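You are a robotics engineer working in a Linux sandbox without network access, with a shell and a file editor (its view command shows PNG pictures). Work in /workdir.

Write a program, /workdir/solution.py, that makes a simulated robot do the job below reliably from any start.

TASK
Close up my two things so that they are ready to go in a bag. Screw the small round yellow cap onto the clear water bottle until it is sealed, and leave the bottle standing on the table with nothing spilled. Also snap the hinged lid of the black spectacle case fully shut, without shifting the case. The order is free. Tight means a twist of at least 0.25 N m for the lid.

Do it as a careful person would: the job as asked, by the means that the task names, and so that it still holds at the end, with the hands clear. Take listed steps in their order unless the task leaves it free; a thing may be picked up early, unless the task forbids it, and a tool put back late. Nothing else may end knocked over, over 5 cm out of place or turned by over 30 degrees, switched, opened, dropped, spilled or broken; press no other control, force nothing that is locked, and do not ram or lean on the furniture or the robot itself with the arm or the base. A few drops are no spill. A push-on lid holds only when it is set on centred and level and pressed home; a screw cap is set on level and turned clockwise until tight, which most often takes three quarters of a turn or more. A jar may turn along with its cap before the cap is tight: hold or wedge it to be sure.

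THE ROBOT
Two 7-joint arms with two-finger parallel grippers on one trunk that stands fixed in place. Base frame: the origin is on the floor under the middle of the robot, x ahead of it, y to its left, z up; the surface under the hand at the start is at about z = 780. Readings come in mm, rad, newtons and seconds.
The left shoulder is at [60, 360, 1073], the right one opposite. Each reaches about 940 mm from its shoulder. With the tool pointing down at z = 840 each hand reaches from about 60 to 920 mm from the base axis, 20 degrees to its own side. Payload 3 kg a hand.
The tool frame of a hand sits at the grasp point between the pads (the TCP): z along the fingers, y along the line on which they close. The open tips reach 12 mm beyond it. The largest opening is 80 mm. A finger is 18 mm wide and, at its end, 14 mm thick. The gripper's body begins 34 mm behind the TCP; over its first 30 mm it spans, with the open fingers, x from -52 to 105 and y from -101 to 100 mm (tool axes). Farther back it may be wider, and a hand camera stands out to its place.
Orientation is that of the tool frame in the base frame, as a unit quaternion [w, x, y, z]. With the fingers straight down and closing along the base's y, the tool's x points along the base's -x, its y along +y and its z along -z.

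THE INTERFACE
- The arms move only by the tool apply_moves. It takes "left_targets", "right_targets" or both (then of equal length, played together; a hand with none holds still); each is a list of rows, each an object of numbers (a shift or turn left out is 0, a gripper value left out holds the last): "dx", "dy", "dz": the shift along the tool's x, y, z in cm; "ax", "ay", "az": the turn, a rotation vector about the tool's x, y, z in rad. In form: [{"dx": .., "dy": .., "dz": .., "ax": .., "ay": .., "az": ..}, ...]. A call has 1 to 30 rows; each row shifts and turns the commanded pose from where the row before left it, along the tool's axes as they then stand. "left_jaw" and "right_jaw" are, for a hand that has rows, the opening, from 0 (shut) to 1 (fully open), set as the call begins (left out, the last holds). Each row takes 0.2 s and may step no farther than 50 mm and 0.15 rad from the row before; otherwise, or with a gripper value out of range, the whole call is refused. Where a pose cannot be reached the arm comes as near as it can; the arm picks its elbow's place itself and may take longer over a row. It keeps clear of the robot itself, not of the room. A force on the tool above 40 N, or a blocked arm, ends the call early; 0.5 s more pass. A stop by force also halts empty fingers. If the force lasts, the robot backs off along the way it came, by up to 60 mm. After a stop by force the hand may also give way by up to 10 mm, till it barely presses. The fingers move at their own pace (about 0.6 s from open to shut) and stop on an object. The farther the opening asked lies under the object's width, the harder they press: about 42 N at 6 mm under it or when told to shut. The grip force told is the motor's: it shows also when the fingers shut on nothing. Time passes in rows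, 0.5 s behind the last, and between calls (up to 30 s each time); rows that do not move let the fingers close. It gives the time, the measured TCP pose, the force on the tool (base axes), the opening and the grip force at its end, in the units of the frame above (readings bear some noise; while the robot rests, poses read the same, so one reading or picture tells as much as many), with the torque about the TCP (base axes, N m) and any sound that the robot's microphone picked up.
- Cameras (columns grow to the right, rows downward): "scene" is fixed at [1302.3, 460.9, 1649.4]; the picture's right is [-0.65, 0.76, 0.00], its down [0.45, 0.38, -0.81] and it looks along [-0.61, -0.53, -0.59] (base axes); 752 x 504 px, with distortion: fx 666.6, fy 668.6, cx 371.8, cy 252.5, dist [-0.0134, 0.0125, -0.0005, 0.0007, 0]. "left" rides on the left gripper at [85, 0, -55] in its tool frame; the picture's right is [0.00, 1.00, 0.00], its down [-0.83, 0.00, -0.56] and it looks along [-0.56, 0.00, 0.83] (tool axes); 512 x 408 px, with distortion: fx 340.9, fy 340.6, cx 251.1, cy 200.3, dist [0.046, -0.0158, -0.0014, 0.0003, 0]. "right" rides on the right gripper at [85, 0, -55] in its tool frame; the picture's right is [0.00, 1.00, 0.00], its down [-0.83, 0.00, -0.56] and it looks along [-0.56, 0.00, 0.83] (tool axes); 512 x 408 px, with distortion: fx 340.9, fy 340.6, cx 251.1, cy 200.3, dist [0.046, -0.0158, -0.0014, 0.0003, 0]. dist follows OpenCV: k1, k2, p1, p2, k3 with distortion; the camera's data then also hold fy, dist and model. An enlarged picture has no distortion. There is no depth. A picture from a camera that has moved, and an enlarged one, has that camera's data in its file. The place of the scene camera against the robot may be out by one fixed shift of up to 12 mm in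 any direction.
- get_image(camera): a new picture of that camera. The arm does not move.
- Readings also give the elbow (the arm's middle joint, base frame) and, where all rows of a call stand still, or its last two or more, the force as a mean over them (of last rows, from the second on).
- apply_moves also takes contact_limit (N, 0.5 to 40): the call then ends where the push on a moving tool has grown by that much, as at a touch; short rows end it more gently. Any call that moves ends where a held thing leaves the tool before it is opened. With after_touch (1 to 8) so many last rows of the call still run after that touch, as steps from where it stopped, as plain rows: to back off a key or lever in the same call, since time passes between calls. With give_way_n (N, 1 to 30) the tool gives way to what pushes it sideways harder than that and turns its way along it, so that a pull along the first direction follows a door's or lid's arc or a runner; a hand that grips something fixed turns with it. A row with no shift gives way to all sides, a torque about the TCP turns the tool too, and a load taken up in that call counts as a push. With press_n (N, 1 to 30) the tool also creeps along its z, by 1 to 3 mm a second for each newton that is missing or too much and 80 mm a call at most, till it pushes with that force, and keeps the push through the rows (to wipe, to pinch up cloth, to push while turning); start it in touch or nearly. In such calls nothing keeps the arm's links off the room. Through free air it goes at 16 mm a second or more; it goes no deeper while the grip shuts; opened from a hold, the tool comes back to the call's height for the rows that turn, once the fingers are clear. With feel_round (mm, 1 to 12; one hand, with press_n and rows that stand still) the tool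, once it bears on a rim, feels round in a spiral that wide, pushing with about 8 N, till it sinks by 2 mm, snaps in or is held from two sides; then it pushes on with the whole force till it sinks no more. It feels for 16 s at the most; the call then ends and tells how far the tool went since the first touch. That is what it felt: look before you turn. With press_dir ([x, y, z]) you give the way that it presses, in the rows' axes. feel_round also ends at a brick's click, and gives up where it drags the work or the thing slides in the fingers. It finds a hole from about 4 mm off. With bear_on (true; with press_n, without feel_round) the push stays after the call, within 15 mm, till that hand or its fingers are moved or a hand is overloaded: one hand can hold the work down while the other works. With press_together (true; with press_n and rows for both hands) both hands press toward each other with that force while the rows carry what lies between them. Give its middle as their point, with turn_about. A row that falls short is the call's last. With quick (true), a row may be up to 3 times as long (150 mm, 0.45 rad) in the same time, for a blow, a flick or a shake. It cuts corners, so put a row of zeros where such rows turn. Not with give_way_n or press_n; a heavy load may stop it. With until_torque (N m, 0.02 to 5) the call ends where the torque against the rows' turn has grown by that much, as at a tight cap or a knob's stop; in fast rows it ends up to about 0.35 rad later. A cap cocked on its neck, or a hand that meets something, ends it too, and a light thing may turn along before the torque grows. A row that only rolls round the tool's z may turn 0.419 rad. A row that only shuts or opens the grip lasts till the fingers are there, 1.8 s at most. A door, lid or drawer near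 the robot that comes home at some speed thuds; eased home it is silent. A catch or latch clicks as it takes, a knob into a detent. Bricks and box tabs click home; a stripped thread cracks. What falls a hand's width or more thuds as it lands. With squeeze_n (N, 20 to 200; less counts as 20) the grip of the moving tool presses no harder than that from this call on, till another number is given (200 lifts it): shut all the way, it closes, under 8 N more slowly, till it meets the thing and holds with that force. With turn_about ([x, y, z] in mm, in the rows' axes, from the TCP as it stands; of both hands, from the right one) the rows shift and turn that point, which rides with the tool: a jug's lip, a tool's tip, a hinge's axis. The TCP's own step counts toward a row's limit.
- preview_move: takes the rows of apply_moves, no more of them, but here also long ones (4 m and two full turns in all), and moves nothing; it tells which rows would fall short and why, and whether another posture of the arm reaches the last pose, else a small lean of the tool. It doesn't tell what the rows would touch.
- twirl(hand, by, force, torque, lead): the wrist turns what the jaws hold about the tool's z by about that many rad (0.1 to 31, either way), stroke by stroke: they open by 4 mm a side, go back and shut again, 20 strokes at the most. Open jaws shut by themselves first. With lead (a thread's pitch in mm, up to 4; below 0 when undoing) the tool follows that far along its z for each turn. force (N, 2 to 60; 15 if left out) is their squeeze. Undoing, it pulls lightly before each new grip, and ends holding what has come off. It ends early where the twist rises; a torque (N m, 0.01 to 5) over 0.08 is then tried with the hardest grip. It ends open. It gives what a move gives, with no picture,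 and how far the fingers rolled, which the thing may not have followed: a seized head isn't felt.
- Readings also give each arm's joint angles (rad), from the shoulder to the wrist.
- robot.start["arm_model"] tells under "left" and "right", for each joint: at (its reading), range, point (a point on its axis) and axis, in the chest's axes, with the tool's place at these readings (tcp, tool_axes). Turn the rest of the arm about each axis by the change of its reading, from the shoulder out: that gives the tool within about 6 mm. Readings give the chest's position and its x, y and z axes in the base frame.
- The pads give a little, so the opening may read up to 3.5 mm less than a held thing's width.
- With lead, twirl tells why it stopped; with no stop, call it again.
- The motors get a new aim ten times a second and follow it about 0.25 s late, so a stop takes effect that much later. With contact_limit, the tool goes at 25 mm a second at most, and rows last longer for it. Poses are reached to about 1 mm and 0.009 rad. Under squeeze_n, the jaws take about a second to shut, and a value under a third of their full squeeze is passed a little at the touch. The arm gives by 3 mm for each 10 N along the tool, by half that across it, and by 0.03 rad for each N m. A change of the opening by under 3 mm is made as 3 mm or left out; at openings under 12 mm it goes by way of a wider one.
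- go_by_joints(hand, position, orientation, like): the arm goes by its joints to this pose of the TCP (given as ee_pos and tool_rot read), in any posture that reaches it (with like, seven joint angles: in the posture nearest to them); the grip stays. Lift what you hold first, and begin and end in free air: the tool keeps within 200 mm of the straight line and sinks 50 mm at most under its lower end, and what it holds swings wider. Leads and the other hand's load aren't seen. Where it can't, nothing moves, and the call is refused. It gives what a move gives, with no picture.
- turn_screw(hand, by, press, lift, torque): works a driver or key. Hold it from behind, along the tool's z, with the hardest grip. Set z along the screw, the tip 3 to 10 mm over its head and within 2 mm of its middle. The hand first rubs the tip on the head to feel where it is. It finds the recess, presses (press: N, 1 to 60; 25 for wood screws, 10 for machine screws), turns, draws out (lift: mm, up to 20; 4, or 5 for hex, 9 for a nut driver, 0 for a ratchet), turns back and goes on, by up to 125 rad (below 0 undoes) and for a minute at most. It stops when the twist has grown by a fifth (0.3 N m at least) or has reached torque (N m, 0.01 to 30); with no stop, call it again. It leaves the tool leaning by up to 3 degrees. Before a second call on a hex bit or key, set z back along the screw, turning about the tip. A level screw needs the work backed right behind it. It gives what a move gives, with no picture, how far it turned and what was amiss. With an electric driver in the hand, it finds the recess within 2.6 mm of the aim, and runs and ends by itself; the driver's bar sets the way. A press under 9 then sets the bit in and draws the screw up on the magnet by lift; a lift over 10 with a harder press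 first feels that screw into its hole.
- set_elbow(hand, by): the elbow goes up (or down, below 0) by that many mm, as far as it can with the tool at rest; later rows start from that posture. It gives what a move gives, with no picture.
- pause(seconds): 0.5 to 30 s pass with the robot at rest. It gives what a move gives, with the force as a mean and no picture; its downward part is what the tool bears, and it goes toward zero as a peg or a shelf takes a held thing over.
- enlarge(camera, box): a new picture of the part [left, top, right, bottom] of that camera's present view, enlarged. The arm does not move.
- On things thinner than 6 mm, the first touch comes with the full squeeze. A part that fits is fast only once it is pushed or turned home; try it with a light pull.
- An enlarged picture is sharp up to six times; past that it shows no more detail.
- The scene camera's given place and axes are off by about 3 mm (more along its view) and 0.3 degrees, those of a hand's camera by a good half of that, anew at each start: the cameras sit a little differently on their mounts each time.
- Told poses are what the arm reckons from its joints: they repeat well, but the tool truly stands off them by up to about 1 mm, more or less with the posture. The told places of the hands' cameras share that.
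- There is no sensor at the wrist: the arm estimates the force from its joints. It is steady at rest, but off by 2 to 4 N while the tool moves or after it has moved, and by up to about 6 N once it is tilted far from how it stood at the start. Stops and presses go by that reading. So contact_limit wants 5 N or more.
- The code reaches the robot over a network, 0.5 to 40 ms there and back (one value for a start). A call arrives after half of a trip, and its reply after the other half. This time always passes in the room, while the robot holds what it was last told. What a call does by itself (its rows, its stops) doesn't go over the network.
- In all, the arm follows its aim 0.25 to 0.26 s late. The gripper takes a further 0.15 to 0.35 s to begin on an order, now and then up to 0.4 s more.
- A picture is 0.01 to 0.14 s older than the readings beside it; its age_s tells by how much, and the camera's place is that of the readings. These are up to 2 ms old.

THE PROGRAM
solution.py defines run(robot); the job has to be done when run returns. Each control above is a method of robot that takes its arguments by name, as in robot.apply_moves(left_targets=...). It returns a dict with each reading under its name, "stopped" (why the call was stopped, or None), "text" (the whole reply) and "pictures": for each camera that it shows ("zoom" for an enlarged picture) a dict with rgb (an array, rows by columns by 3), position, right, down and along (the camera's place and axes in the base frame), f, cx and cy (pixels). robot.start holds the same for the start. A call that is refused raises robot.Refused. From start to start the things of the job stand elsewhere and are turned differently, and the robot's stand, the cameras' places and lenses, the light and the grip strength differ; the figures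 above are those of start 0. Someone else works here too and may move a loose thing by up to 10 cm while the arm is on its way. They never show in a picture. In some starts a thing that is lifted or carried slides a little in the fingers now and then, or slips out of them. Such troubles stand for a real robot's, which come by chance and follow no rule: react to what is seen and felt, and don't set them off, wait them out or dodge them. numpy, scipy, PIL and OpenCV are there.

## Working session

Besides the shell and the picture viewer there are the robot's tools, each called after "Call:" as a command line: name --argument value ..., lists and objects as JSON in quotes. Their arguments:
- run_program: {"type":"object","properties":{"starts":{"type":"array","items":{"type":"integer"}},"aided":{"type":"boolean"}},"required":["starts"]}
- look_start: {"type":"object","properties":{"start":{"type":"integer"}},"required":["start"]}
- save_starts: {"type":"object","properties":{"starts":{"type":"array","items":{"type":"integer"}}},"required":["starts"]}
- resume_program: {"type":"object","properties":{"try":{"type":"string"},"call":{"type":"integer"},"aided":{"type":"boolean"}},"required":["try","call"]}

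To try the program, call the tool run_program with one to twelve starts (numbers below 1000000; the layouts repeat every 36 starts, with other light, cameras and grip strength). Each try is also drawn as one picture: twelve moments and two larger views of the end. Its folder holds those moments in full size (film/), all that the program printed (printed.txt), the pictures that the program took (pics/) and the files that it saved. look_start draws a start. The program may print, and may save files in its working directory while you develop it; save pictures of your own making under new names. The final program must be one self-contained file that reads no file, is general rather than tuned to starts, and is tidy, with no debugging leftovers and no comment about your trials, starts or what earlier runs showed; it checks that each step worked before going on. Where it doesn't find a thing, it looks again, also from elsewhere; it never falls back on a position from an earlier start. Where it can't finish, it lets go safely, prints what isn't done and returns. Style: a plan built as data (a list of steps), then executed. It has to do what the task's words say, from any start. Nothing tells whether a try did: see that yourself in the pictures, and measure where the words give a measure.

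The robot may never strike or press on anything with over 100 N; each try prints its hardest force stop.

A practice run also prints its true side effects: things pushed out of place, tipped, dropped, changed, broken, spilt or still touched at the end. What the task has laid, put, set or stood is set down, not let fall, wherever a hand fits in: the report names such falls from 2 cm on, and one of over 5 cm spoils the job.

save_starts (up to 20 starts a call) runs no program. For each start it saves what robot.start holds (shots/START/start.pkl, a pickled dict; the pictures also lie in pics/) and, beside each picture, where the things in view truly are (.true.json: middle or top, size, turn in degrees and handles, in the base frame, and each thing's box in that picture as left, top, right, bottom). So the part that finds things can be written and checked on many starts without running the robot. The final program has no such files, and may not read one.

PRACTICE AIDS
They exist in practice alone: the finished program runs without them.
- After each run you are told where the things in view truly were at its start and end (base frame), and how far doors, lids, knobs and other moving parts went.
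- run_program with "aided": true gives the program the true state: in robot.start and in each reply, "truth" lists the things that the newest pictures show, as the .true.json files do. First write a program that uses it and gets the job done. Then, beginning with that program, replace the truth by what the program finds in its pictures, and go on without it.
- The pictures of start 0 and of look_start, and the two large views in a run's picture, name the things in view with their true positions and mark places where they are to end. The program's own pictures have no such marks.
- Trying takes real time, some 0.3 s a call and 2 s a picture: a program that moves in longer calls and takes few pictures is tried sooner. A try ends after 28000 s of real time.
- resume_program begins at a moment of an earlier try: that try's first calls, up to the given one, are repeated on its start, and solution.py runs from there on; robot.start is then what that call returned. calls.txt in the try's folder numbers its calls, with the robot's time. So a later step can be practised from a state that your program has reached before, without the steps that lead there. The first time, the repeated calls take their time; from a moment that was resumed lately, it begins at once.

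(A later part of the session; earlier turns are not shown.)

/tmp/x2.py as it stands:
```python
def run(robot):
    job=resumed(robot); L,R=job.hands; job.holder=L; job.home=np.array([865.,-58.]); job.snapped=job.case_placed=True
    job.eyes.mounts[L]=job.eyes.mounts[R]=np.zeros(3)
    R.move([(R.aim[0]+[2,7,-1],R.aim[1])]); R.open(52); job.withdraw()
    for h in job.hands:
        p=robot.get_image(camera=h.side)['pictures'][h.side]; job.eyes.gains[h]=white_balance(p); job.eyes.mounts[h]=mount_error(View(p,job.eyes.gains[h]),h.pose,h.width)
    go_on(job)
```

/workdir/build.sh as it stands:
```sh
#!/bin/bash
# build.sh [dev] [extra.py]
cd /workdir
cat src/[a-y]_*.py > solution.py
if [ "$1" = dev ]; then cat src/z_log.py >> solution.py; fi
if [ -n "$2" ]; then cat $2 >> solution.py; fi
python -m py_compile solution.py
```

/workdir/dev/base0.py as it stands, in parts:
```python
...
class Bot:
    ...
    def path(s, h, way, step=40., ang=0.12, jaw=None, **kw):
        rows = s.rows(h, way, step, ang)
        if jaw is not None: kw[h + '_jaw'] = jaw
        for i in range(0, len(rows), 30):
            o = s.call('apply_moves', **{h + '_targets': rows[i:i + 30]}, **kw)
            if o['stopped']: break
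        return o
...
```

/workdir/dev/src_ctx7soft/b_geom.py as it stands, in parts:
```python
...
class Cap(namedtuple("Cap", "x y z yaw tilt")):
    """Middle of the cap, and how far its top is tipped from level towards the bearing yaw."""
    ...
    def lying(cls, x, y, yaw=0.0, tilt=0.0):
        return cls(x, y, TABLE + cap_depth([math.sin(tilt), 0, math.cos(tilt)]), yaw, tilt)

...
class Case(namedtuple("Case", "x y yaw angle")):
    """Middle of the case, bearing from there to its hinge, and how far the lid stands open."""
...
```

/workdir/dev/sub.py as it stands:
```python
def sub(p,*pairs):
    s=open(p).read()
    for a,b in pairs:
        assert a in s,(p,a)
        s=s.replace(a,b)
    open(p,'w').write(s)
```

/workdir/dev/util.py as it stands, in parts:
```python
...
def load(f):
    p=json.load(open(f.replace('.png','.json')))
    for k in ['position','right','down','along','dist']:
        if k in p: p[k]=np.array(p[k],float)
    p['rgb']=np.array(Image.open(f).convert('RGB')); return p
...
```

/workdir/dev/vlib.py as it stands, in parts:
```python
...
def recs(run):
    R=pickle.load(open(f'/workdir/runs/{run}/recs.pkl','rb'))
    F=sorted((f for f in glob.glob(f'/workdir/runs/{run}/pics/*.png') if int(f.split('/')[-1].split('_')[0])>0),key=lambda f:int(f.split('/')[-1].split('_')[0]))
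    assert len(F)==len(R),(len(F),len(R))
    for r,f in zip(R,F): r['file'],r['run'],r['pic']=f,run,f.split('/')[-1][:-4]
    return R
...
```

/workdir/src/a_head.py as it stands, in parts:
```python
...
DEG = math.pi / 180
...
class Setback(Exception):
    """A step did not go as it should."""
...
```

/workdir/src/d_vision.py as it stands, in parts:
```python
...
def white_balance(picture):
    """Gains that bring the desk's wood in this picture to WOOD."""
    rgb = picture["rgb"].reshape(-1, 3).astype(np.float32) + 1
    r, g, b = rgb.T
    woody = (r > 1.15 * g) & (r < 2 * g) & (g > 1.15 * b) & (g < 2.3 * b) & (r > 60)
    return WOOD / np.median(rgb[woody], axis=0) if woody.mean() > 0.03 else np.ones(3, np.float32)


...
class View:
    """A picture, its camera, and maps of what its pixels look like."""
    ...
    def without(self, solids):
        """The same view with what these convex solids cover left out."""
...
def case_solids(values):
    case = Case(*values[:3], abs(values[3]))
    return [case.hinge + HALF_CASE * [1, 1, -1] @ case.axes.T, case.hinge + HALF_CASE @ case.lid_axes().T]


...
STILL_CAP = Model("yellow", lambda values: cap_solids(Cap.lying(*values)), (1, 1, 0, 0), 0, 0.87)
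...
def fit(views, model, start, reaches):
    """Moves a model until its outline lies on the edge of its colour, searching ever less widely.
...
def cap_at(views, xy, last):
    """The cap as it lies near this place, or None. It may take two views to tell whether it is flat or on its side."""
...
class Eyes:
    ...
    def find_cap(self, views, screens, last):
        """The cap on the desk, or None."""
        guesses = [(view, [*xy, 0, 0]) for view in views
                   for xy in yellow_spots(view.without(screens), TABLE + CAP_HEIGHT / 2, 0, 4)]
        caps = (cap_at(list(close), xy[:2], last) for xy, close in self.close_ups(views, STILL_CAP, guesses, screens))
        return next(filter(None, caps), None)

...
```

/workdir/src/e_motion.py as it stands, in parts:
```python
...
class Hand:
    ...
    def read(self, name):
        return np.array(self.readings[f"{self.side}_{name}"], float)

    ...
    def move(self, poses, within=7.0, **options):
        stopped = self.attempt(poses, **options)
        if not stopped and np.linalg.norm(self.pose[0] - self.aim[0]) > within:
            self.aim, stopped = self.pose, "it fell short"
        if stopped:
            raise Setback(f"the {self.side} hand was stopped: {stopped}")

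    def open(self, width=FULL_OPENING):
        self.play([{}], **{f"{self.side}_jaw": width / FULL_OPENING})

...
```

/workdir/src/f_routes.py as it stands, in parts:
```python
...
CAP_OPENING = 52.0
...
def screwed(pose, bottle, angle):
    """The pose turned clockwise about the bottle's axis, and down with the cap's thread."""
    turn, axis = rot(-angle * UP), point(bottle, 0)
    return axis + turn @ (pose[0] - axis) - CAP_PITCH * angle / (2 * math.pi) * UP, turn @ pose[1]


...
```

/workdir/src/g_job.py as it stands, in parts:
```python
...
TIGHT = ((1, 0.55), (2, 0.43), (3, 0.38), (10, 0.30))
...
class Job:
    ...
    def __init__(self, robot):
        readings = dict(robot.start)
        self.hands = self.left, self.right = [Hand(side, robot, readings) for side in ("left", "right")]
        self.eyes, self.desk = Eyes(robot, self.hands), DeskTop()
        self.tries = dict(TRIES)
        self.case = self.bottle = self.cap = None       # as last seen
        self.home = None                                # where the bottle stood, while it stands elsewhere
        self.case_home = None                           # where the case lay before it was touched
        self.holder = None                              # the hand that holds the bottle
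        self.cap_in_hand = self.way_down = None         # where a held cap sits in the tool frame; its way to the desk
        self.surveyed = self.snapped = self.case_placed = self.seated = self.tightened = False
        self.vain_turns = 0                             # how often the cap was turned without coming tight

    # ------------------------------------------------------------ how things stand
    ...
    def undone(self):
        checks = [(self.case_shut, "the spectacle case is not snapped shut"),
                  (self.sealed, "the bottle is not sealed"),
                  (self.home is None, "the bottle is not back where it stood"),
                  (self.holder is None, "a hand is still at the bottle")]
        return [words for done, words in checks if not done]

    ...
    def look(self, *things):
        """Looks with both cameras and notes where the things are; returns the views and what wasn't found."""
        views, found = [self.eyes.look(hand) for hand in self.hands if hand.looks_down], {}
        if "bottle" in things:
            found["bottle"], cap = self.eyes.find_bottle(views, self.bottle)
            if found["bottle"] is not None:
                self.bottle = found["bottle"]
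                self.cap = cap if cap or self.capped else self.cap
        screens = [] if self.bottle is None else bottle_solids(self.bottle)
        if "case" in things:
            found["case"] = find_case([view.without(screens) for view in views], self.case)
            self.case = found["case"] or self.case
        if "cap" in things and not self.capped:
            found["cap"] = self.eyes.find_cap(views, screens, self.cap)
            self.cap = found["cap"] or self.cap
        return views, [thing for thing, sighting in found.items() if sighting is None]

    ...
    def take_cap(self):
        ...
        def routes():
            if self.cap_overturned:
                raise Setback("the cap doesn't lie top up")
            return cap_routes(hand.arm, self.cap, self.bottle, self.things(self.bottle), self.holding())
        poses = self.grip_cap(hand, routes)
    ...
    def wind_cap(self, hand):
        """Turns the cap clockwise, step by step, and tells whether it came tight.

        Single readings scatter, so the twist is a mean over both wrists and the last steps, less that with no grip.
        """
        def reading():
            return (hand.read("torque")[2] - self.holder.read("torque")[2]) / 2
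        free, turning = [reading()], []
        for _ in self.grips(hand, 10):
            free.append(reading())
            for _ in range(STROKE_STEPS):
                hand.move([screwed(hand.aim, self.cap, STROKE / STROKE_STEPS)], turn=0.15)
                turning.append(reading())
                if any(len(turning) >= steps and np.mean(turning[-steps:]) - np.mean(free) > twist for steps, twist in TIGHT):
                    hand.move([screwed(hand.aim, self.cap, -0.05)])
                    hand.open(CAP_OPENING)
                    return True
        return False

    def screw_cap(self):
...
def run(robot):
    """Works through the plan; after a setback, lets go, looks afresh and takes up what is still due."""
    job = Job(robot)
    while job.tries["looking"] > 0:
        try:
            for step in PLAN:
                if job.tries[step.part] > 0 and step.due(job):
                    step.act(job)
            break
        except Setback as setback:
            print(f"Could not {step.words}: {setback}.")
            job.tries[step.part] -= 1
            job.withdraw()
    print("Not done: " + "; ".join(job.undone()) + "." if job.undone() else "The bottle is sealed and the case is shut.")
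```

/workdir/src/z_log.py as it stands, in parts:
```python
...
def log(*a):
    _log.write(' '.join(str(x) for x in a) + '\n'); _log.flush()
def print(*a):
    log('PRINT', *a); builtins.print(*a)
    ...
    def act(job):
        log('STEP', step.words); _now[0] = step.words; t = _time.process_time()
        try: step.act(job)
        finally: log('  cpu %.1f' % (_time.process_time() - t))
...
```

```bash
cd /workdir && grep -n "STEP bring the cap" -A14 runs/068_start1009/log.txt | cut -c1-210 | sed -n 1,34p; python dev/mont.py 2>&1 | head -3; cat dev/mont.py
```

```text
91:STEP bring the cap
92-   214.5 l apply_moves {'left_targets': 1, 'left_jaw': 0.65} tcp [ 449.7  275.2 1299.8] w 52.0 g 0.0 F [ 0.3 -2.2 -1.4] q [0.24, -0.57, -0.04, 2.08, 0.03, 1.46, -0.29] Tz -0.05 0.51
93-   218.4 l go_by_joints {} tcp [ 721.4  146.7 1067.9] w 52.0 g 0.0 F [-0.3 -0.5  0. ] q [0.29, 0.47, 0.03, 1.42, -0.01, 1.25, -2.61] Tz -0.1 0.04
94-     truth l B [[684.0, -21.0, 887.0], -63.0, 0] cap [[719.0, 147.0, 786.0], -117.0, 0] case [[792.0, 201.0, 790.0], -90.0, 0] L [[792.0, 201.0, 817.0], -0.0]
95-  LOOK ('cap', 'case') missing ['case'] case [794.3 200.1  -0.9   0. ] bottle [684.3 -21.5] cap [721.  146.1 786.5   0.    0. ] cpu 0.1
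96-   220.7 l apply_moves {'left_targets': 8} tcp [721.8 146.8 850.1] w 52.0 g 0.0 F [ 0.3 -2.7 -0.4] q [0.3, 0.71, 0.02, 1.61, -0.02, 0.82, -2.6] Tz -0.07 0.26
97-     truth l B [[684.0, -21.0, 887.0], -63.0, 0] cap [[719.0, 147.0, 786.0], -117.0, 0] case [[792.0, 201.0, 790.0], -90.0, 0] L [[792.0, 201.0, 817.0], -0.0]
98-  LOOK ('cap',) missing ['cap'] case [794.3 200.1  -0.9   0. ] bottle [684.3 -21.5] cap [721.  146.1 786.5   0.    0. ] cpu 0.2
99-  cpu 0.5
100-PRINT Could not bring the cap: the cap is not to be seen.
101-   222.8 l apply_moves {'left_targets': 7} tcp [ 720.3  147.4 1068.1] w 52.0 g 0.0 F [-0.4 -1.1 -1.6] q [0.27, 0.46, 0.06, 1.44, -0.03, 1.24, -2.6] Tz -0.09 0.38
102-   223.9 l apply_moves {'left_targets': 1, 'left_jaw': 1.0} tcp [ 721.1  147.2 1067.9] w 80.0 g 0.1 F [-0.4 -1.6 -2. ] q [0.27, 0.47, 0.06, 1.43, -0.03, 1.24, -2.6] Tz -0.11 0.42
103-   227.7 l go_by_joints {} tcp [ 450.3  275.  1300.6] w 80.0 g 0.1 F [ 0.4 -1.7 -1.4] q [0.22, -0.57, -0.02, 2.08, 0.05, 1.46, -0.3] Tz -0.1 0.33
104-   229.2 r apply_moves {'right_targets': 1, 'right_jaw': 1.0} tcp [682.  -25.5 967.6] w 80.0 g 0.0 F [ 2.  -0.4  1.9] q [0.32, 0.5, 0.02, 2.01, 2.33, 1.1, -2.71] Tz -0.04 0.31
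105-   230.7 r apply_moves {'right_targets': 5} tcp [ 653.9  -73.5 1068.5] w 80.0 g 0.1 F [ 1.4 -1.2  0.7] q [0.28, 0.2, 0.0, 2.18, 2.23, 1.04, -2.57] Tz -0.02 0.19
--
129:STEP bring the cap
130-   254.4 l apply_moves {'left_targets': 1, 'left_jaw': 0.65} tcp [ 450.1  274.9 1299.9] w 52.0 g 0.0 F [ 0.6 -1.8 -0.9] q [0.22, -0.57, -0.02, 2.08, 0.04, 1.46, -0.3] Tz -0.02 0.24
131-   258.3 l go_by_joints {} tcp [ 721.1  146.9 1068. ] w 52.0 g 0.0 F [ 0.1 -0.3 -0.3] q [0.28, 0.47, 0.04, 1.42, -0.01, 1.25, -2.62] Tz 0.07 0.21
132-     truth l B [[684.0, -21.0, 887.0], -63.0, 0] cap [[719.0, 147.0, 786.0], -117.0, 0] case [[792.0, 201.0, 790.0], -90.0, 0] L [[792.0, 201.0, 817.0], -0.0]
133-  LOOK ('cap', 'case') missing ['case'] case [794.3 201.6  -0.5   0. ] bottle [684.  -21.7] cap [721.1 146.  786.5   0.    0. ] cpu 0.2
134-   260.7 l apply_moves {'left_targets': 8} tcp [722.1 146.2 849.3] w 52.0 g 0.0 F [ 0.4 -2.1 -0.6] q [0.29, 0.72, 0.02, 1.6, -0.03, 0.82, -2.6] Tz -0.06 0.22
135-     truth l B [[683.0, -21.0, 887.0], -63.0, 0] cap [[719.0, 147.0, 786.0], -117.0, 0] case [[792.0, 201.0, 790.0], -90.0, 0] L [[792.0, 201.0, 817.0], -0.0]
136-  LOOK ('cap',) missing ['cap'] case [794.3 201.6  -0.5   0. ] bottle [684.  -21.7] cap [721.1 146.  786.5   0.    0. ] cpu 0.2
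137-  cpu 0.6
138-PRINT Could not bring the cap: the cap is not to be seen.
139-   262.8 l apply_moves {'left_targets': 7} tcp [ 721.6  145.9 1068.1] w 52.0 g 0.0 F [-0.4 -1.7 -0.9] q [0.26, 0.47, 0.06, 1.42, -0.04, 1.25, -2.6] Tz -0.04 0.21
140-   263.9 l apply_moves {'left_targets': 1, 'left_jaw': 1.0} tcp [ 721.6  145.9 1067.8] w 80.0 g 0.0 F [-0.9 -2.4 -0.5] q [0.26, 0.47, 0.06, 1.42, -0.04, 1.25, -2.59] Tz -0.05 0.21
141-   267.7 l go_by_joints {} tcp [ 450.3  275.  1299.8] w 80.0 g 0.1 F [ 0.1 -1.3 -1.3] q [0.22, -0.57, -0.02, 2.09, 0.04, 1.45, -0.3] Tz -0.03 0.22
142-   269.4 r apply_moves {'right_targets': 1, 'right_jaw': 1.0} tcp [682.5 -25.  968. ] w 80.0 g 0.1 F [-0.2 -1.1  0.6] q [0.33, 0.5, 0.01, 2.01, 2.34, 1.1, -2.71] Tz -0.05 0.19
143-   270.9 r apply_moves {'right_targets': 5} tcp [ 654.3  -72.2 1068.8] w 80.0 g 0.0 F [-0.1 -0.4  0. ] q [0.3, 0.2, -0.0, 2.18, 2.23, 1.04, -2.57] Tz -0.04 0.03
--
167:STEP bring the cap
168-   294.8 l apply_moves {'left_targets': 1, 'left_jaw': 0.65} tcp [ 450.   274.8 1299.9] w 52.0 g 0.0 F [ 0.5 -1.6 -1.7] q [0.22, -0.57, -0.02, 2.09, 0.04, 1.45, -0.3] Tz -0.1 0.12
Traceback (most recent call last):
  File "/workdir/dev/mont.py", line 3, in <module>
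    out=sys.argv[1]; cols=int(sys.argv[2]); fs=sys.argv[3:]
import sys
from PIL import Image, ImageDraw
out=sys.argv[1]; cols=int(sys.argv[2]); fs=sys.argv[3:]
sc=1.0
if fs[0].startswith('s='): sc=float(fs[0][2:]); fs=fs[1:]
ims=[Image.open(f).convert('RGB') for f in fs]
ims=[i.resize((int(i.width*sc),int(i.height*sc)),Image.LANCZOS) for i in ims]
w=max(i.width for i in ims);h=max(i.height for i in ims)
M=Image.new('RGB',(w*cols,h*((len(ims)+cols-1)//cols)))
for k,i in enumerate(ims):
    ImageDraw.Draw(i).text((3,3),'/'.join(fs[k].split('/')[-3:]),fill=(255,0,255))
    M.paste(i,(w*(k%cols),h*(k//cols)))
M.save(out)
```

```bash
cd /workdir && cat src/f_routes.py
```

```text
# ---------------------------------------------------------------- routes: the ways to do each thing

BACK_OFF = 55.0                             # how far a hand comes and goes along its fingers
NECK_GRIP, CAPPED_GRIP = RING_TOP, RING_TOP + 6       # heights at which the bottle is carried
CARRY_LIFT, CARRY_STRETCH, CARRY_REACH = 8.0, 32.0, 912.0
HOLD_HEIGHT, HOLD_WIDEST = TABLE + 188, 34.0          # the foot of the neck; where the bottle is wider, its wall is thin
HOLD_SHORT = 4.0                            # from the TCP to the bottle's axis, in that hold
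TIP_GAP = 2.2                               # the fingertips stay so far over the table, or over the cap's underside
OVER_CAP = 7.1                              # the TCP over the middle of a cap on the bottle
CAP_OPENING = 52.0
STROKE, STROKE_STEPS = 1.0, 7               # how far the cap is turned in one grip, and in how many steps
# tilts of the tool between which a cap can be turned over on the desk; below zero the camera is the lower side
TUMBLES = [(-25, 55), (50, -30), (0, 45), (10, 55), (-25, 25), (45, 0), (20, -28), (35, 35)]
LID_LOW = 66 * DEG                          # from here on the lid can be pressed down from above


def way_in(pose):
    return [raised(backed(pose, BACK_OFF)), backed(pose, BACK_OFF), pose]


def way_out(pose):
    return way_in(pose)[1::-1]


def tip_depth(R):
    """How far the fingertips reach below the TCP."""
    return FINGERTIP * -R[2, 2] + FINGER_HALF_WIDTH * abs(R[2, 0])


def leaning_tools(arm, place, tilts, turns):
    """(cost, rotation) of tools that close level: upright all round, or leaning away from the shoulder."""
    out = bearing(arm.shoulder, place)
    tools = [(abs(turn) / 200, tool(out + turn * DEG)) for turn in range(-180, 180, 30)]
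    for tilt in tilts:
        tools += [(0.3 + tilt / 15 + abs(turn) / 60 + roll / 4, tool(out + turn * DEG, tilt * DEG, roll))
                  for turn in turns for roll in (0.0, math.pi)]
    return tools


def carry_routes(arm, path, height):
    """Onto the bottle's neck, along the path just off the table without turning it, down, and away."""
    routes = []
    for cost, R in leaning_tools(arm, path[0], (10, 20, 30, 38, 46, 54), (-30, -15, 0, 15, 30)):
        put = (point(path[-1], height), R)
        carry = [(point(xy, height + CARRY_LIFT), R) for xy in path]
        routes.append(Route(cost, [*way_in((point(path[0], height), R)), *carry, put, *way_out(put)]))
    return routes


def just_over(floor, place, R):
    """The pose, raised if need be until the fingertips are just off that level."""
    return point(place, max(place[2], floor + TIP_GAP + tip_depth(R))), R


def cap_grip(cap, R):
    return just_over(cap.z - cap_depth(cap.axes[:, 2]), cap.centre - 0.5 * FINGERTIP * R[:, 2], R)


def fingers_fit(grip, shapes):
    """Whether the open fingers find room there."""
    places = [(0, side * (CAP_OPENING / 2 + y), z) for side in (1, -1) for y, z in ((7, 5), (17, -25))]
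    return distance_to(shapes, grip[0] + places @ grip[1].T).min() > 14


def cap_routes(arm, cap, bottle, shapes, holding):
    """Onto the cap, up, and over to above the bottle's mouth: kept level, and swivelled to clear the hand that holds."""
    routes, swing = [], bearing(arm.shoulder, bottle) - bearing(arm.shoulder, cap)
    for cost, R in leaning_tools(arm, cap, (6, 12, 20, 28, 36), (-45, -20, 0, 20, 45)):
        grip = cap_grip(cap, R)
        if not fingers_fit(grip, shapes):
            continue
        for swivel in (0, -20, 20, -40, 40, -60, 60):
            turn = rot((swing + swivel * DEG) * UP)
            seat = (point(bottle, CAP_SEATED) + turn @ (grip[0] - cap.centre), turn @ R)
            if fingers_fit(seat, holding):
                over = (seat[0] + 30 * UP, seat[1])
                lifted = [backed(grip, BACK_OFF), raised(backed(grip, BACK_OFF), over[0][2])]
                routes.append(Route(cost + abs(swivel) / 100, [*way_in(grip), *lifted, over, seat]))
                break
    return routes


def tumble_routes(arm, cap, spots, shapes):
    """Onto the cap, low over the desk to one of the spots, round the line between the pads, and down.

    That takes it from upside down to its side, and from there to top up. From far out it may only be fetched.
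    """
    flat, routes = cap.tilt > 135 * DEG, []
    yaws = np.arange(-180, 180, 30) * DEG if flat else [cap.yaw, cap.yaw + math.pi]
    for yaw, (before, after), (rank, spot) in itertools.product(yaws, TUMBLES, enumerate(spots)):
        grip = cap_grip(cap, tool(yaw, before * DEG, math.pi))
        for put_yaw in (yaw, *(bearing(arm.shoulder, spot) + turn * DEG for turn in (-60, 0, 60))):
            R = tool(put_yaw, after * DEG, math.pi)
            turn = R @ grip[1].T
            axis = turn @ cap.axes[:, 2]
            gain = (cap.tilt - math.atan2(math.hypot(axis[0], axis[1]), axis[2])) / DEG
            fetched = before == after and not flat and apart(spot, cap) > 40
            if (fetched or gain > (79 if flat else 44)) and fingers_fit(grip, shapes):
                put = just_over(TABLE, point(spot, TABLE + cap_depth(axis) + 1.5) + turn @ (grip[0] - cap.centre), R)
                stages = [grip[1], tool(yaw, 0, math.pi), tool(put_yaw, 0, math.pi), R]
                lifted = [raised(grip, TABLE + 35), *((point(spot, TABLE + 35), stage) for stage in stages)]
                cost = rank / 4 + abs(math.remainder(put_yaw - yaw, 2 * math.pi)) / 3 - gain / 8
                routes.append(Route(cost, [*way_in(grip), *lifted, put, *way_out(put)]))
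    return routes


def lift_off_routes(cap, spots, holding):
    """Upright onto a cap on the bottle, closing across its lean, and down to one of these spots on the desk."""
    routes = []
    for turn, skew in itertools.product((0, math.pi), (0, -0.4, 0.4, -0.8, 0.8)):
        grip = (point(cap, CAP_SEATED + OVER_CAP), tool(cap.yaw + turn + skew))
        for (rank, spot), swivel in itertools.product(enumerate(spots), (0, -1, 1)):
            put = just_over(TABLE, point(spot, TABLE), rot(swivel * UP) @ grip[1])
            if fingers_fit(grip, holding):
                cost = 5 * abs(skew) + (rank + abs(swivel)) / 5
                routes.append(Route(cost, [*way_in(grip), backed(grip, BACK_OFF), *way_in(put)]))
    return routes


def hold_grip(bottle, R):
    return backed((point(bottle, HOLD_HEIGHT), R), HOLD_SHORT)


def hold_route(bottle, R):
    """Down beside the bottle and up to it; its last part, where the hand closes in, isn't listed."""
    grip = hold_grip(bottle, R)
    return Route(0.0, [*way_in(grip)[:2], backed(grip, 25)])


def hold_tools(arm):
    """Level, with the camera underneath, from the arm's own side or from behind."""
    return [tool(arm.inward * yaw * DEG, math.pi / 2) for yaw in range(0, 121, 15)]


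def screwed(pose, bottle, angle):
    """The pose turned clockwise about the bottle's axis, and down with the cap's thread."""
    turn, axis = rot(-angle * UP), point(bottle, 0)
    return axis + turn @ (pose[0] - axis) - CAP_PITCH * angle / (2 * math.pi) * UP, turn @ pose[1]


def screw_routes(cap, hold, holding):
    """Onto the cap on the bottle and round by one stroke, with the fingers either side of the hand that holds."""
    routes = []
    for tilt, swivel, roll in itertools.product((0, 10, 20, 30), (0, -15, 15, -30, 30), (0.0, math.pi)):
        grip = cap_grip(cap, tool(bearing(hold[:, 2], (0, 0)) + STROKE / 2 + swivel * DEG, tilt * DEG, roll))
        stroke = [screwed(grip, cap, angle) for angle in np.linspace(0, STROKE, 4)]
        if all(fingers_fit(pose, holding) for pose in stroke):
            routes.append(Route(tilt / 15 + abs(swivel) / 60 + roll / 6, [*way_in(grip), *stroke[1:]]))
    return routes


def swing_route(case, goal, roll, along, lead):
    """Astride the lid's wall, round its hinge to the goal, and off it. Far out, the hand leads the lid a little."""
    side = np.array([[0, 0, 1], [roll, 0, 0], [0, roll, 0]], float)
    stages = [Case(*values) for values in np.linspace(case._replace(angle=case.angle - lead), goal, 10)]
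    arc = [(stage.on_lid(*LID_PINCH, along), stage.lid_axes(stage.angle - LID_PINCH_SLOPE) @ side) for stage in stages]
    wall = case.on_lid(*LID_PINCH, along)
    grip = (point((wall + arc[0][0]) / 2, wall[2]), arc[0][1])
    cost = lead / (3 * DEG) + abs(along) / 40 + max(0.0, goal.angle - 54 * DEG) / (6 * DEG)
    return Route(cost, [*way_in(grip), *arc, *way_out(arc[-1])])


def swing_routes(case, place):
    """Ways to bring the lid low and leave the case at this place."""
    goals = [Case(place.x, place.y, case.yaw, min(case.angle, end * DEG)) for end in (54, 60)]
    return [swing_route(case, goal, roll, along, lead * DEG) for goal in goals for roll in (1, -1)
            for along in (0, 25, -25) for lead in (0, 3, 6, 9, 12, 16, 22, 30) if case.angle - lead * DEG >= goal.angle]


def press_tools(case):
    """(tilt, rotation) of tools that close across the hinge, upright or leaning towards it."""
    return [(tilt * DEG, tool(case.yaw, tilt * DEG, roll * DEG)) for tilt in (0, 8, 16, 24, 32) for roll in (90, -90)]


def press_routes(case):
    """The flat of both shut fingertips onto the lid's crest, and round the hinge with it all the way down."""
    routes = []
    for tilt, R in press_tools(case):
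        tips = [case.on_lid(*LID_CREST, angle=angle) + (7 * angle - 2.5) * case.lid_axes(-tilt)[:, 0]
                for angle in np.linspace(case.angle, 0, 13)]
        arc = [backed((tip, R), FINGERTIP) for tip in tips]
        routes.append(Route(7 * tilt, [*way_in(backed(arc[0], 4)), *arc]))
    return routes


def slide_routes(case):
    """The shut fingertips to just over the flat of the shut lid."""
    return [Route(7 * tilt, way_in(backed((case.on_lid(*LID_FLAT, angle=0.0), R), FINGERTIP + 4 + 14 * tilt)))
            for tilt, R in press_tools(case)]


# ---------------------------------------------------------------- the desk top

class DeskTop:
    """A map of the bare wood, on which the bottle may stand or be carried."""

    CELL = 4.0

    def __init__(self):
        self.grid = desk_grid(self.CELL, TABLE)
        self.places = self.grid.reshape(-1, 3)[:, :2]
        self.bare, self.covered = np.zeros((2, *self.grid.shape[:2]), bool)

    def update(self, views, solids):
        """Takes over what the views show beside these solids."""
        shown, covered = np.zeros_like(self.bare), np.zeros_like(self.bare)
        for view in views:
            pixels = view.project(self.grid)
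            clear = view.sample(cv2.erode(view.without(solids).clear, np.ones((7, 7))), pixels) > 0.9
            shown |= clear
            covered |= clear & (view.sample(view.maps["wood"], pixels) < 0.5)
        _, patches, stats, _ = cv2.connectedComponentsWithStats(covered.astype(np.uint8))
        covered &= stats[patches, cv2.CC_STAT_AREA] > 5
        self.bare, self.covered = np.where(shown, [~covered, covered], [self.bare, self.covered])

    def distance(self, xy):
        return np.hypot(self.grid[..., 0] - xy[0], self.grid[..., 1] - xy[1])

    def free(self, xy, radius):
        """Takes the desk under a thing of this radius as bare, and what the thing hides close by."""
        distance = self.distance(xy)
        self.bare |= (distance < radius + 12) | ((distance < 2.6 * radius) & ~self.covered)

    def clutter(self, xy):
        """Low shapes on what lies on the desk near this place."""
        covered = np.maximum.accumulate(self.bare, axis=0) & self.covered & (self.distance(xy) < 240)
        return [ball(place, 26) for place in self.grid[::7, ::7][covered[::7, ::7]]]

    def room(self, shapes):
        """For each cell, how far it is from the desk's edge, from other things and from the shapes."""
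        room = cv2.distanceTransform(np.pad(self.bare, 1).astype(np.uint8), cv2.DIST_L2, 5)[1:-1, 1:-1] * self.CELL
        return np.minimum.reduce([room] + [distance_to(shapes, self.grid + z * UP) for z in range(10, 130, 20)])

    def best(self, scores, count):
        """The cells of the lowest finite scores, well apart."""
        scores, cells = scores.copy(), []
        while len(cells) < count and np.isfinite(scores.min()):
            cells.append(int(np.argmin(scores)))
            scores[self.distance(self.places[cells[-1]]) < 35] = np.inf
        return cells

    def spots(self, arm, near, shapes):
        """Bare places near that one, within the arm's easy reach, that a straight way over the desk leads to."""
        room = self.room(shapes)
        scores = 3 * np.maximum(0, self.distance(arm.shoulder) - 700) + self.distance(near) / 2 - 2 * np.minimum(room, 90)
        spots = self.places[self.best(np.where(room > 50, scores, np.inf), 30)]
        ways = [room.flat[[np.argmin(self.distance(xy)) for xy in np.linspace(near[:2], spot, 12)]] for spot in spots]
        return [spot for spot, way in zip(spots, ways) if way.min() >= min(35, way[0] - 2)][:5]

    def paths(self, start, room, allowed):
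        """The cost of carrying the bottle to each cell, and a function that gives the path there."""
        cells = np.arange(room.size).reshape(room.shape)
        first = int(np.argmin(self.distance(start)))
        allowed = allowed & (room >= min(BOTTLE_RADIUS + 5, room.flat[first] - 1))
        toll = (1 + (np.maximum(0, BOTTLE_RADIUS + 35 - room) / 8) ** 2).ravel()
        edges = []
        for step in ((0, 1), (1, 0), (1, 1), (1, -1), (1, 2), (2, 1), (1, -2), (2, -1)):
            both = allowed & np.roll(allowed, step, (0, 1))
            a, b = cells[both], np.roll(cells, step, (0, 1))[both]
            edges.append((self.CELL * math.hypot(*step) * (toll[a] + toll[b]) / 2, a, b))
        weight, a, b = map(np.concatenate, zip(*edges))
        cost, before = dijkstra(csr_matrix((weight, (a, b)), (room.size, room.size)), False, first, True)

        def path_to(cell):
            chain = [cell]
            while chain[-1] != first:
                chain.append(before[chain[-1]])
            places = np.vstack([start, self.places[chain[::-1]]])
            run = np.append(0, np.cumsum(np.linalg.norm(np.diff(places, axis=0), axis=1)))
            stops = np.linspace(0, run[-1], 1 + max(1, math.ceil(run[-1] / CARRY_STRETCH)))
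            return list(np.column_stack([np.interp(stops, run, places[:, i]) for i in (0, 1)]))
        return cost.reshape(room.shape), path_to
```

```bash
cd /workdir && P=runs/068_start1009/pics; ls $P/*.png | xargs -n1 basename | tr '\n' ' ' | cut -c380-640; python dev/mont.py /tmp/m.png 3 s=0.8 $P/218_left.png $P/220_zoom.png $P/222_left.png $P/223_zoom.png $P/230_left.png $P/233_left.png
```

```text
.png 195_left.png 196_right.png 197_zoom.png 200_left.png 203_left.png 205_left.png 210_left.png 211_right.png 212_zoom.png 218_left.png 219_zoom.png 220_zoom.png 222_left.png 223_zoom.png 230_left.png 231_zoom.png 233_left.png 234_zoom.png 243_left.png 244_rig
```

View /tmp/m.png

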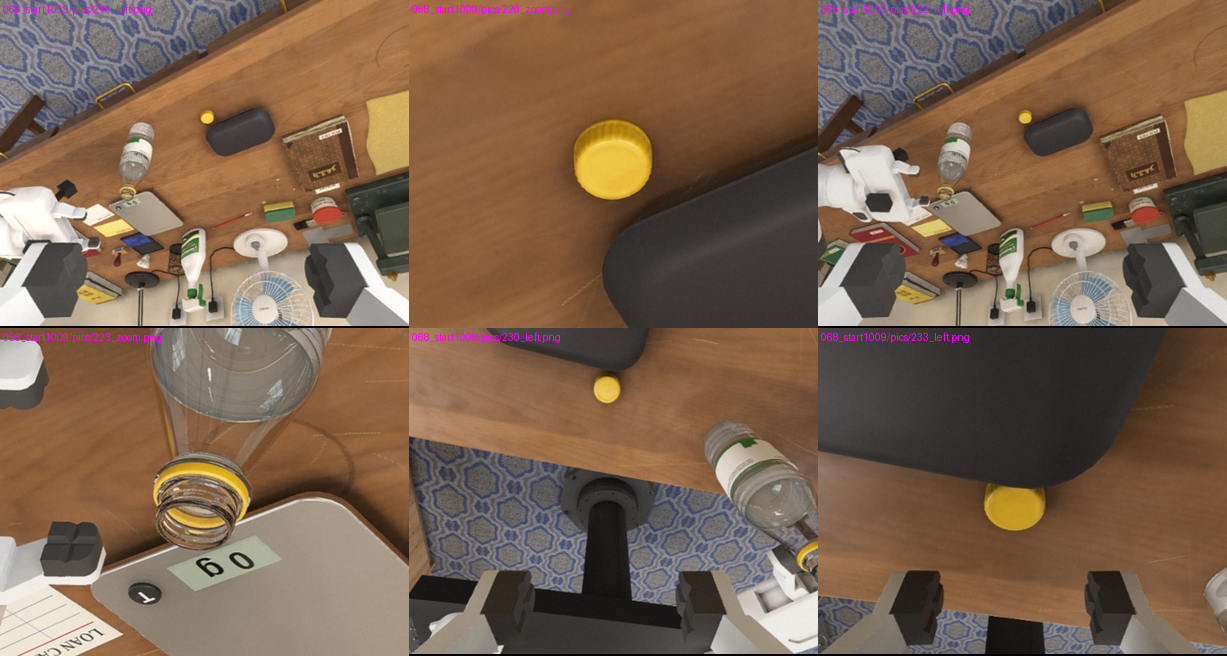

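```bash
cd /workdir && python - <<'E'
import sys; sys.path.insert(0,'dev')
from sub import sub
sub('src/g_job.py',("""            found["cap"] = self.eyes.find_cap(views, screens, self.cap)
""","""            found["cap"] = self.eyes.find_cap(views, screens + (case_solids(self.case) if self.case else []), self.cap)
"""))
E
cat > /tmp/t.py <<'E'
exec(open('/workdir/dev/vlib.py').read())
run='068_start1009'
p=load(f'/workdir/runs/{run}/pics/134_left.png'); g=white_balance(p)
import os
print([f for f in sorted(os.listdir(f'/workdir/runs/{run}/pics')) if f.startswith('23')])
case=Case(794.3,200.1,-0.9*DEG,0)
v=View(load(f'/workdir/runs/{run}/pics/234_zoom.png'),g)
for scr in ([],case_solids(case)):
    w=v.without(scr)
    print(fit([w],STILL_CAP,[721,146,0,0],(5,2,1.5)), cap_at([w],np.array([721,146.]),Cap.lying(721,146,0,0)))
E
python /tmp/t.py; cat src/e_motion.py; cat dev/x_resume.py; cat src/z_log.py
```

```text
['230_left.json', '230_left.png', '231_zoom.json', '231_zoom.png', '233_left.json', '233_left.png', '234_zoom.json', '234_zoom.png']
Sighting(values=array([717.1, 148.4,   0. ,   0. ]), quality=np.float64(0.6874999999999999), seen=np.float64(0.9999999999982829)) None
Sighting(values=array([717.1, 148.4,   0. ,   0. ]), quality=np.float64(0.9160702667534156), seen=np.float64(0.750488281248711)) Cap(x=np.float64(717.0876758008521), y=np.float64(148.43224441778298), z=786.5, yaw=np.float64(0.0), tilt=np.float64(0.0))
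# ---------------------------------------------------------------- the hands

class Hand:
    """One arm of the robot: its readings, the pose it was last told, and its moves."""

    def __init__(self, side, robot, readings):
        self.side, self.robot, self.readings = side, robot, readings
        self.arm = Arm(side, robot.start)
        self.aim = self.pose
        self.heard = ""

    def read(self, name):
        return np.array(self.readings[f"{self.side}_{name}"], float)

    @property
    def pose(self):
        return self.read("ee_pos"), Rotation.from_quat(np.roll(self.read("tool_rot"), -1)).as_matrix()

    @property
    def posture(self):
        return self.read("joint angles")

    @property
    def width(self):
        return float(self.read("width"))

    @property
    def downward(self):
        """Straight down, in the tool's axes."""
        return (-UP @ self.aim[1]).tolist()

    @property
    def looks_down(self):
        return (self.pose[1] @ CAMERA_AXIS)[2] < 0

    def call(self, name, **arguments):
        try:
            reply = getattr(self.robot, name)(**arguments)
        except self.robot.Refused as refusal:
            raise Refusal(f"{name} was refused: {refusal}") from refusal
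        self.readings.update(reply)
        self.heard += "".join(line for line in reply["text"].splitlines() if "heard" in line)
        return reply

    def play(self, rows, **options):
        reply = self.call("apply_moves", **{f"{self.side}_targets": rows}, **options)
        if reply["stopped"] or "press_n" in options:
            self.aim = self.pose
        return reply["stopped"]

    def attempt(self, poses, step=35.0, turn=0.12, **options):
        """Goes through the poses in straight lines; returns why it was stopped, if it was."""
        way = [self.aim]
        for pose in poses:
            way += between(way[-1], pose, step, turn)
        for i in range(0, len(way) - 1, 30):
            part = way[i:i + 31]
            rows = [dict(zip(("dx", "dy", "dz", "ax", "ay", "az"),
                             map(float, [*(a[1].T @ (b[0] - a[0]) / 10), *rotvec(a[1].T @ b[1])])))
                    for a, b in zip(part, part[1:])]
            self.aim = part[-1]
            stopped = self.play(rows, **options)
            if stopped:
                return stopped
        return None

    def move(self, poses, within=7.0, **options):
        stopped = self.attempt(poses, **options)
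        if not stopped and np.linalg.norm(self.pose[0] - self.aim[0]) > within:
            self.aim, stopped = self.pose, "it fell short"
        if stopped:
            raise Setback(f"the {self.side} hand was stopped: {stopped}")

    def open(self, width=FULL_OPENING):
        self.play([{}], **{f"{self.side}_jaw": width / FULL_OPENING})

    def grip(self, force, width=0.0):
        """Closes towards that width with no more than that force; returns the width it comes to."""
        self.play([{}], **{f"{self.side}_jaw": width / FULL_OPENING}, squeeze_n=force)
        return self.width

    def swing(self, pose, posture):
        """Goes by the joints, through free air."""
        quaternion = np.roll(Rotation.from_matrix(pose[1]).as_quat(), 1)
        reply = self.call("go_by_joints", hand=self.side, position=pose[0].tolist(),
                          orientation=quaternion.tolist(), like=posture.tolist())
        self.aim = self.pose
        if reply["stopped"]:
            raise Setback(f"the {self.side} arm was stopped: {reply['stopped']}")


def resumed(robot):
    s = robot.start; s.setdefault('pictures', {})
    for side in ('left', 'right'): s['pictures'][side] = robot.get_image(camera=side)['pictures'][side]
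    return Job(robot)
_run0 = run
def go_on(job):
    globals()['Job'] = lambda robot: job
    _run0(None)
# ---------------------------------------------------------------- DEV
import builtins, pickle
np.set_printoptions(precision=1, suppress=True, linewidth=200)
_log = open('log.txt', 'w')
def log(*a):
    _log.write(' '.join(str(x) for x in a) + '\n'); _log.flush()
def print(*a):
    log('PRINT', *a); builtins.print(*a)
def things(reply):
    t = reply.get('truth') or []
    return {x['name']: x for x in (t.get('things', []) if isinstance(t, dict) else t)}
def extra(reply):
    return [l for l in reply['text'].split('\n') if l and not l.startswith(('left_', 'right_', 'chest', 'right joints', 'left joints', 'time_s'))]
_sag = sag
def sag(*a):
    r = _sag(*a); log('     sag', r if r is None else round(r, 1)); return r
_wind = Job.wind_cap
def _w(self, hand):
    r = _wind(self, hand); log('     wound', r); return r
Job.wind_cap = _w
_call = Hand.call
def _logged(self, name, **kw):
    try: r = _call(self, name, **kw)
    except Setback as e:
        log('  !!', e); raise
    log('  %6.1f' % r['time_s'], self.side[0], name, {k: (len(v) if 'targets' in k else v) for k, v in kw.items() if k not in ('position', 'orientation', 'like', 'hand')},
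        'tcp', self.pose[0], 'w', self.width, 'g', self.read('grip_force'), 'F', self.read('ft_force'), 'q', np.round(self.posture, 2).tolist(), 'Tz', r['left_torque'][2], r['right_torque'][2], *extra(r))
    return r
Hand.call = _logged
import time as _time, traceback
def _truth(reply):
    T = things(reply); o = []
    for n, k in (('water bottle', 'B'), ('lid', 'cap'), ('spectacle case', 'case'), ('spectacle case lid', 'L')):
        if n in T: o.append('%s %s' % (k, [T[n][a] for a in ('centre', 'yaw', 'tilt', 'now') if a in T[n]]))
    return ' '.join(o)
_look = Job.look
def _l(self, *a):
    t = _time.process_time(); r = _look(self, *a)
    log('  LOOK', a, 'missing', r[1], 'case', self.case and np.array(self.case) / [1, 1, DEG, DEG], 'bottle', self.bottle, 'cap', self.cap and np.array(self.cap) / [1, 1, 1, DEG, DEG], 'cpu %.1f' % (_time.process_time() - t))
    return r
Job.look = _l
_elook = Eyes.look
def _el(self, hand):
    r = self.robot.get_image(camera=hand.side)
    if r.get('truth'): log('     truth', hand.side[0], _truth(r))
    return self.develop(hand, r['pictures'][hand.side])
Eyes.look = _el
def _wrap(step):
    def act(job):
        log('STEP', step.words); _now[0] = step.words; t = _time.process_time()
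        try: step.act(job)
        finally: log('  cpu %.1f' % (_time.process_time() - t))
    return step._replace(act=act)
PLAN = [_wrap(s) for s in PLAN]

class _Proxy:
    def __init__(self, robot):
        self._r, self.n, self.start, self.Refused = robot, 0, robot.start, robot.Refused
        self.recs, self.T = [], {}
    def __getattr__(self, name):
        def call(**kw):
            self.n += 1
            r = getattr(self._r, name)(**kw)
            if r.get('truth'): self.T.update(things(r))
            if name in ('get_image', 'enlarge'):
                self.recs.append(dict(n=self.n, name=name, cam=kw['camera'], step=_now[0], truth={k: self.T[k] for k in ('water bottle', 'lid', 'spectacle case', 'spectacle case lid') if k in self.T},
                                      fresh=list(things(r)), hands={h.side: (h.pose, h.width, h.posture) for h in _job[0].hands} if _job else None))
                pickle.dump(self.recs, open('recs.pkl', 'wb'))
            return r
        return call
_job, _now = [], ['']
_init = Job.__init__
def _i(self, robot):
    _init(self, _Proxy(robot)); _job.append(self)
Job.__init__ = _i
```

```bash
cd /workdir && python - <<'E'
import sys; sys.path.insert(0,'dev')
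from sub import sub
sub('src/g_job.py',
("""            if self.cap_overturned:
                raise Setback("the cap doesn't lie top up")
""","""            if self.cap is None or self.cap_overturned:
                raise Setback("the cap doesn't lie top up on the desk")
"""),
("""        self.vain_turns = 0                             # how often the cap was turned without coming tight
""","""        self.twist, self.vain_turns = 0.0, 0            # what the cap last bore; how often it didn't come tight
"""),
("""                if any(len(turning) >= steps and np.mean(turning[-steps:]) - np.mean(free) > twist for steps, twist in TIGHT):
                    hand.move([screwed(hand.aim, self.cap, -0.05)])
                    hand.open(CAP_OPENING)
                    return True
        return False
""","""                for steps, enough in TIGHT:
                    self.twist = np.mean(turning[-steps:]) - np.mean(free)
                    if len(turning) >= steps and self.twist > enough:
                        hand.move([screwed(hand.aim, self.cap, -0.05)])
                        hand.open(CAP_OPENING)
                        return True
        return False
"""),
("""        except Setback as setback:
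            print(f"Could not {step.words}: {setback}.")
""","""        except Exception as trouble:
            print(f"Could not {step.words}: {trouble}.")
"""),
("""    print("Not done: " + "; ".join(job.undone()) + "." if job.undone() else "The bottle is sealed and the case is shut.")
""","""    if job.undone():
        print(f"Not done: {'; '.join(job.undone())}.")
    else:
        print(f"Done: the case is snapped shut, and the cap is tight at {job.twist:.2f} N m.")
"""))
sub('src/z_log.py',("""        try: step.act(job)
""","""        try: step.act(job)
        except Setback: raise
        except Exception:
            log('EXC', traceback.format_exc()); builtins.print('EXC'); raise
"""))
E
cat > /tmp/scan.py <<'E'
import pickle,glob,numpy as np
for f in sorted(glob.glob('/workdir/runs/*/recs.pkl')):
    R=pickle.load(open(f,'rb')); last={}
    for r in R:
        for k in ('water bottle','lid','spectacle case'):
            if k in r.get('fresh',[]) and k in r['truth']:
                c=np.array(r['truth'][k]['centre'])
                if k in last and np.linalg.norm((c-last[k][0])[:2])>14 and abs(c[2]-last[k][0][2])<3:
                    st=r['step']
                    if not(k=='water bottle' and ('room' in st or 'back' in st)) and not (k=='lid' and c[2]>900) and not (k=='lid' and 'turn the cap' in st):
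                        print(f.split('/')[-2],r['n'],k,last[k],c,st)
                last[k]=(c,r['step'][:12])
E
python /tmp/scan.py | cut -c1-190 | head -40
```

```text
028_start7 152 water bottle (array([ 752., -114.,  886.]), 'find the thi') [ 733. -167.  887.] take the cap
036_start51 40 lid (array([ 690., -150.,  786.]), '') [ 718. -162.  786.] 
036_start51 71 lid (array([ 718., -162.,  786.]), '') [ 749. -194.  786.] 
036_start65 42 lid (array([ 540., -115.,  786.]), '') [ 559. -135.  786.] 
036_start66 40 lid (array([599., -50., 786.]), '') [621. -28. 786.] 
039_start1015 221 water bottle (array([ 446.,  286., 1299.]), 'find the thi') [ 646.  391. 1301.] find the things
039_start1015 244 water bottle (array([ 446.,  287., 1299.]), 'check the re') [ 646.  391. 1301.] check the result
039_start1015 267 water bottle (array([ 446.,  287., 1299.]), 'find the thi') [ 646.  391. 1301.] find the things
039_start1015 292 water bottle (array([ 446.,  287., 1299.]), 'check the re') [ 646.  391. 1301.] check the result
039_start1016 176 water bottle (array([ 438.,  272., 1299.]), 'find the thi') [ 630.  387. 1301.] find the things
039_start1016 206 water bottle (array([ 438.,  272., 1299.]), 'check the re') [ 630.  387. 1301.] check the result
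039_start1016 234 water bottle (array([ 439.,  273., 1299.]), 'find the thi') [ 630.  387. 1301.] find the things
039_start1016 261 water bottle (array([ 439.,  272., 1299.]), 'check the re') [ 631.  387. 1299.] check the result
039_start1016 289 water bottle (array([ 440.,  271., 1295.]), 'find the thi') [ 630.  387. 1296.] find the things
040_start1016 16 water bottle (array([625., 111., 887.]), '') [610. 111. 887.] 
044_start1016 17 water bottle (array([645., 117., 887.]), '') [630. 112. 887.] 
047_start1015 176 water bottle (array([ 726., -136.,  887.]), 'screw the ca') [ 749. -140.  887.] screw the cap tight
```

```bash
cd /workdir && cat dev/x_resume.py /tmp/x2.py > /tmp/x.py && ./build.sh dev /tmp/x.py && ls runs | tail -1
```

```text
068_start1009
```

Call:
resume_program --try "062_start1009" --call 112 --aided true

```text
start 1009: the program ran to its end; ended at 376 s after 249 calls; force stops 0; side effects: none; picture: runs/069_start1009/film.png
truly, at the start (base frame, mm): water bottle middle [865.0, -58.0, 886.0], turned -62.0 degrees; spectacle case lid middle [866.0, 200.0, 848.0], turned to 100.0 degrees (shut 0.0, open 100.0); spectacle case middle [791.0, 200.0, 790.0], turned -90.0 degrees
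truly, at the end (base frame, mm): water bottle middle [864.0, -61.0, 886.0], turned -81.0 degrees; spectacle case lid middle [792.0, 201.0, 817.0], turned to -0.0 degrees (shut 0.0, open 100.0)
truly, parts that move: spectacle case lid turns from 0 (shut) to 100 (open) degrees: 100 at the start, -0 to 100 on the way, -0 at the end; kitchen scale tare button slides from 0 (shut) to 2 (open) mm: -0 at the start, -0 to -0 on the way, -0 at the end; middle table drawer slides from 0 (shut) to 330 (open) mm: 0 at the start, 0 to 0 on the way, 0 at the end; left table drawer slides from 0 (shut) to 330 (open) mm: 0 at the start, 0 to 0 on the way, 0 at the end; poetry book cover turns from 0 (shut) to 180 (open) degrees: -0 at the start, -0 to -0 on the way, -0 at the end; spray bottle trigger turns from 0 (shut) to 20 (open) degrees: -0 at the start, -0 to -0 on the way, -0 at the end
Could not turn the cap top up: the left hand was stopped: stopped in row 17 (left hand): the held thing left the tool; the commanded pose is now the measured one.
Done: the case is snapped shut, and the cap is tight at 0.43 N m.
```

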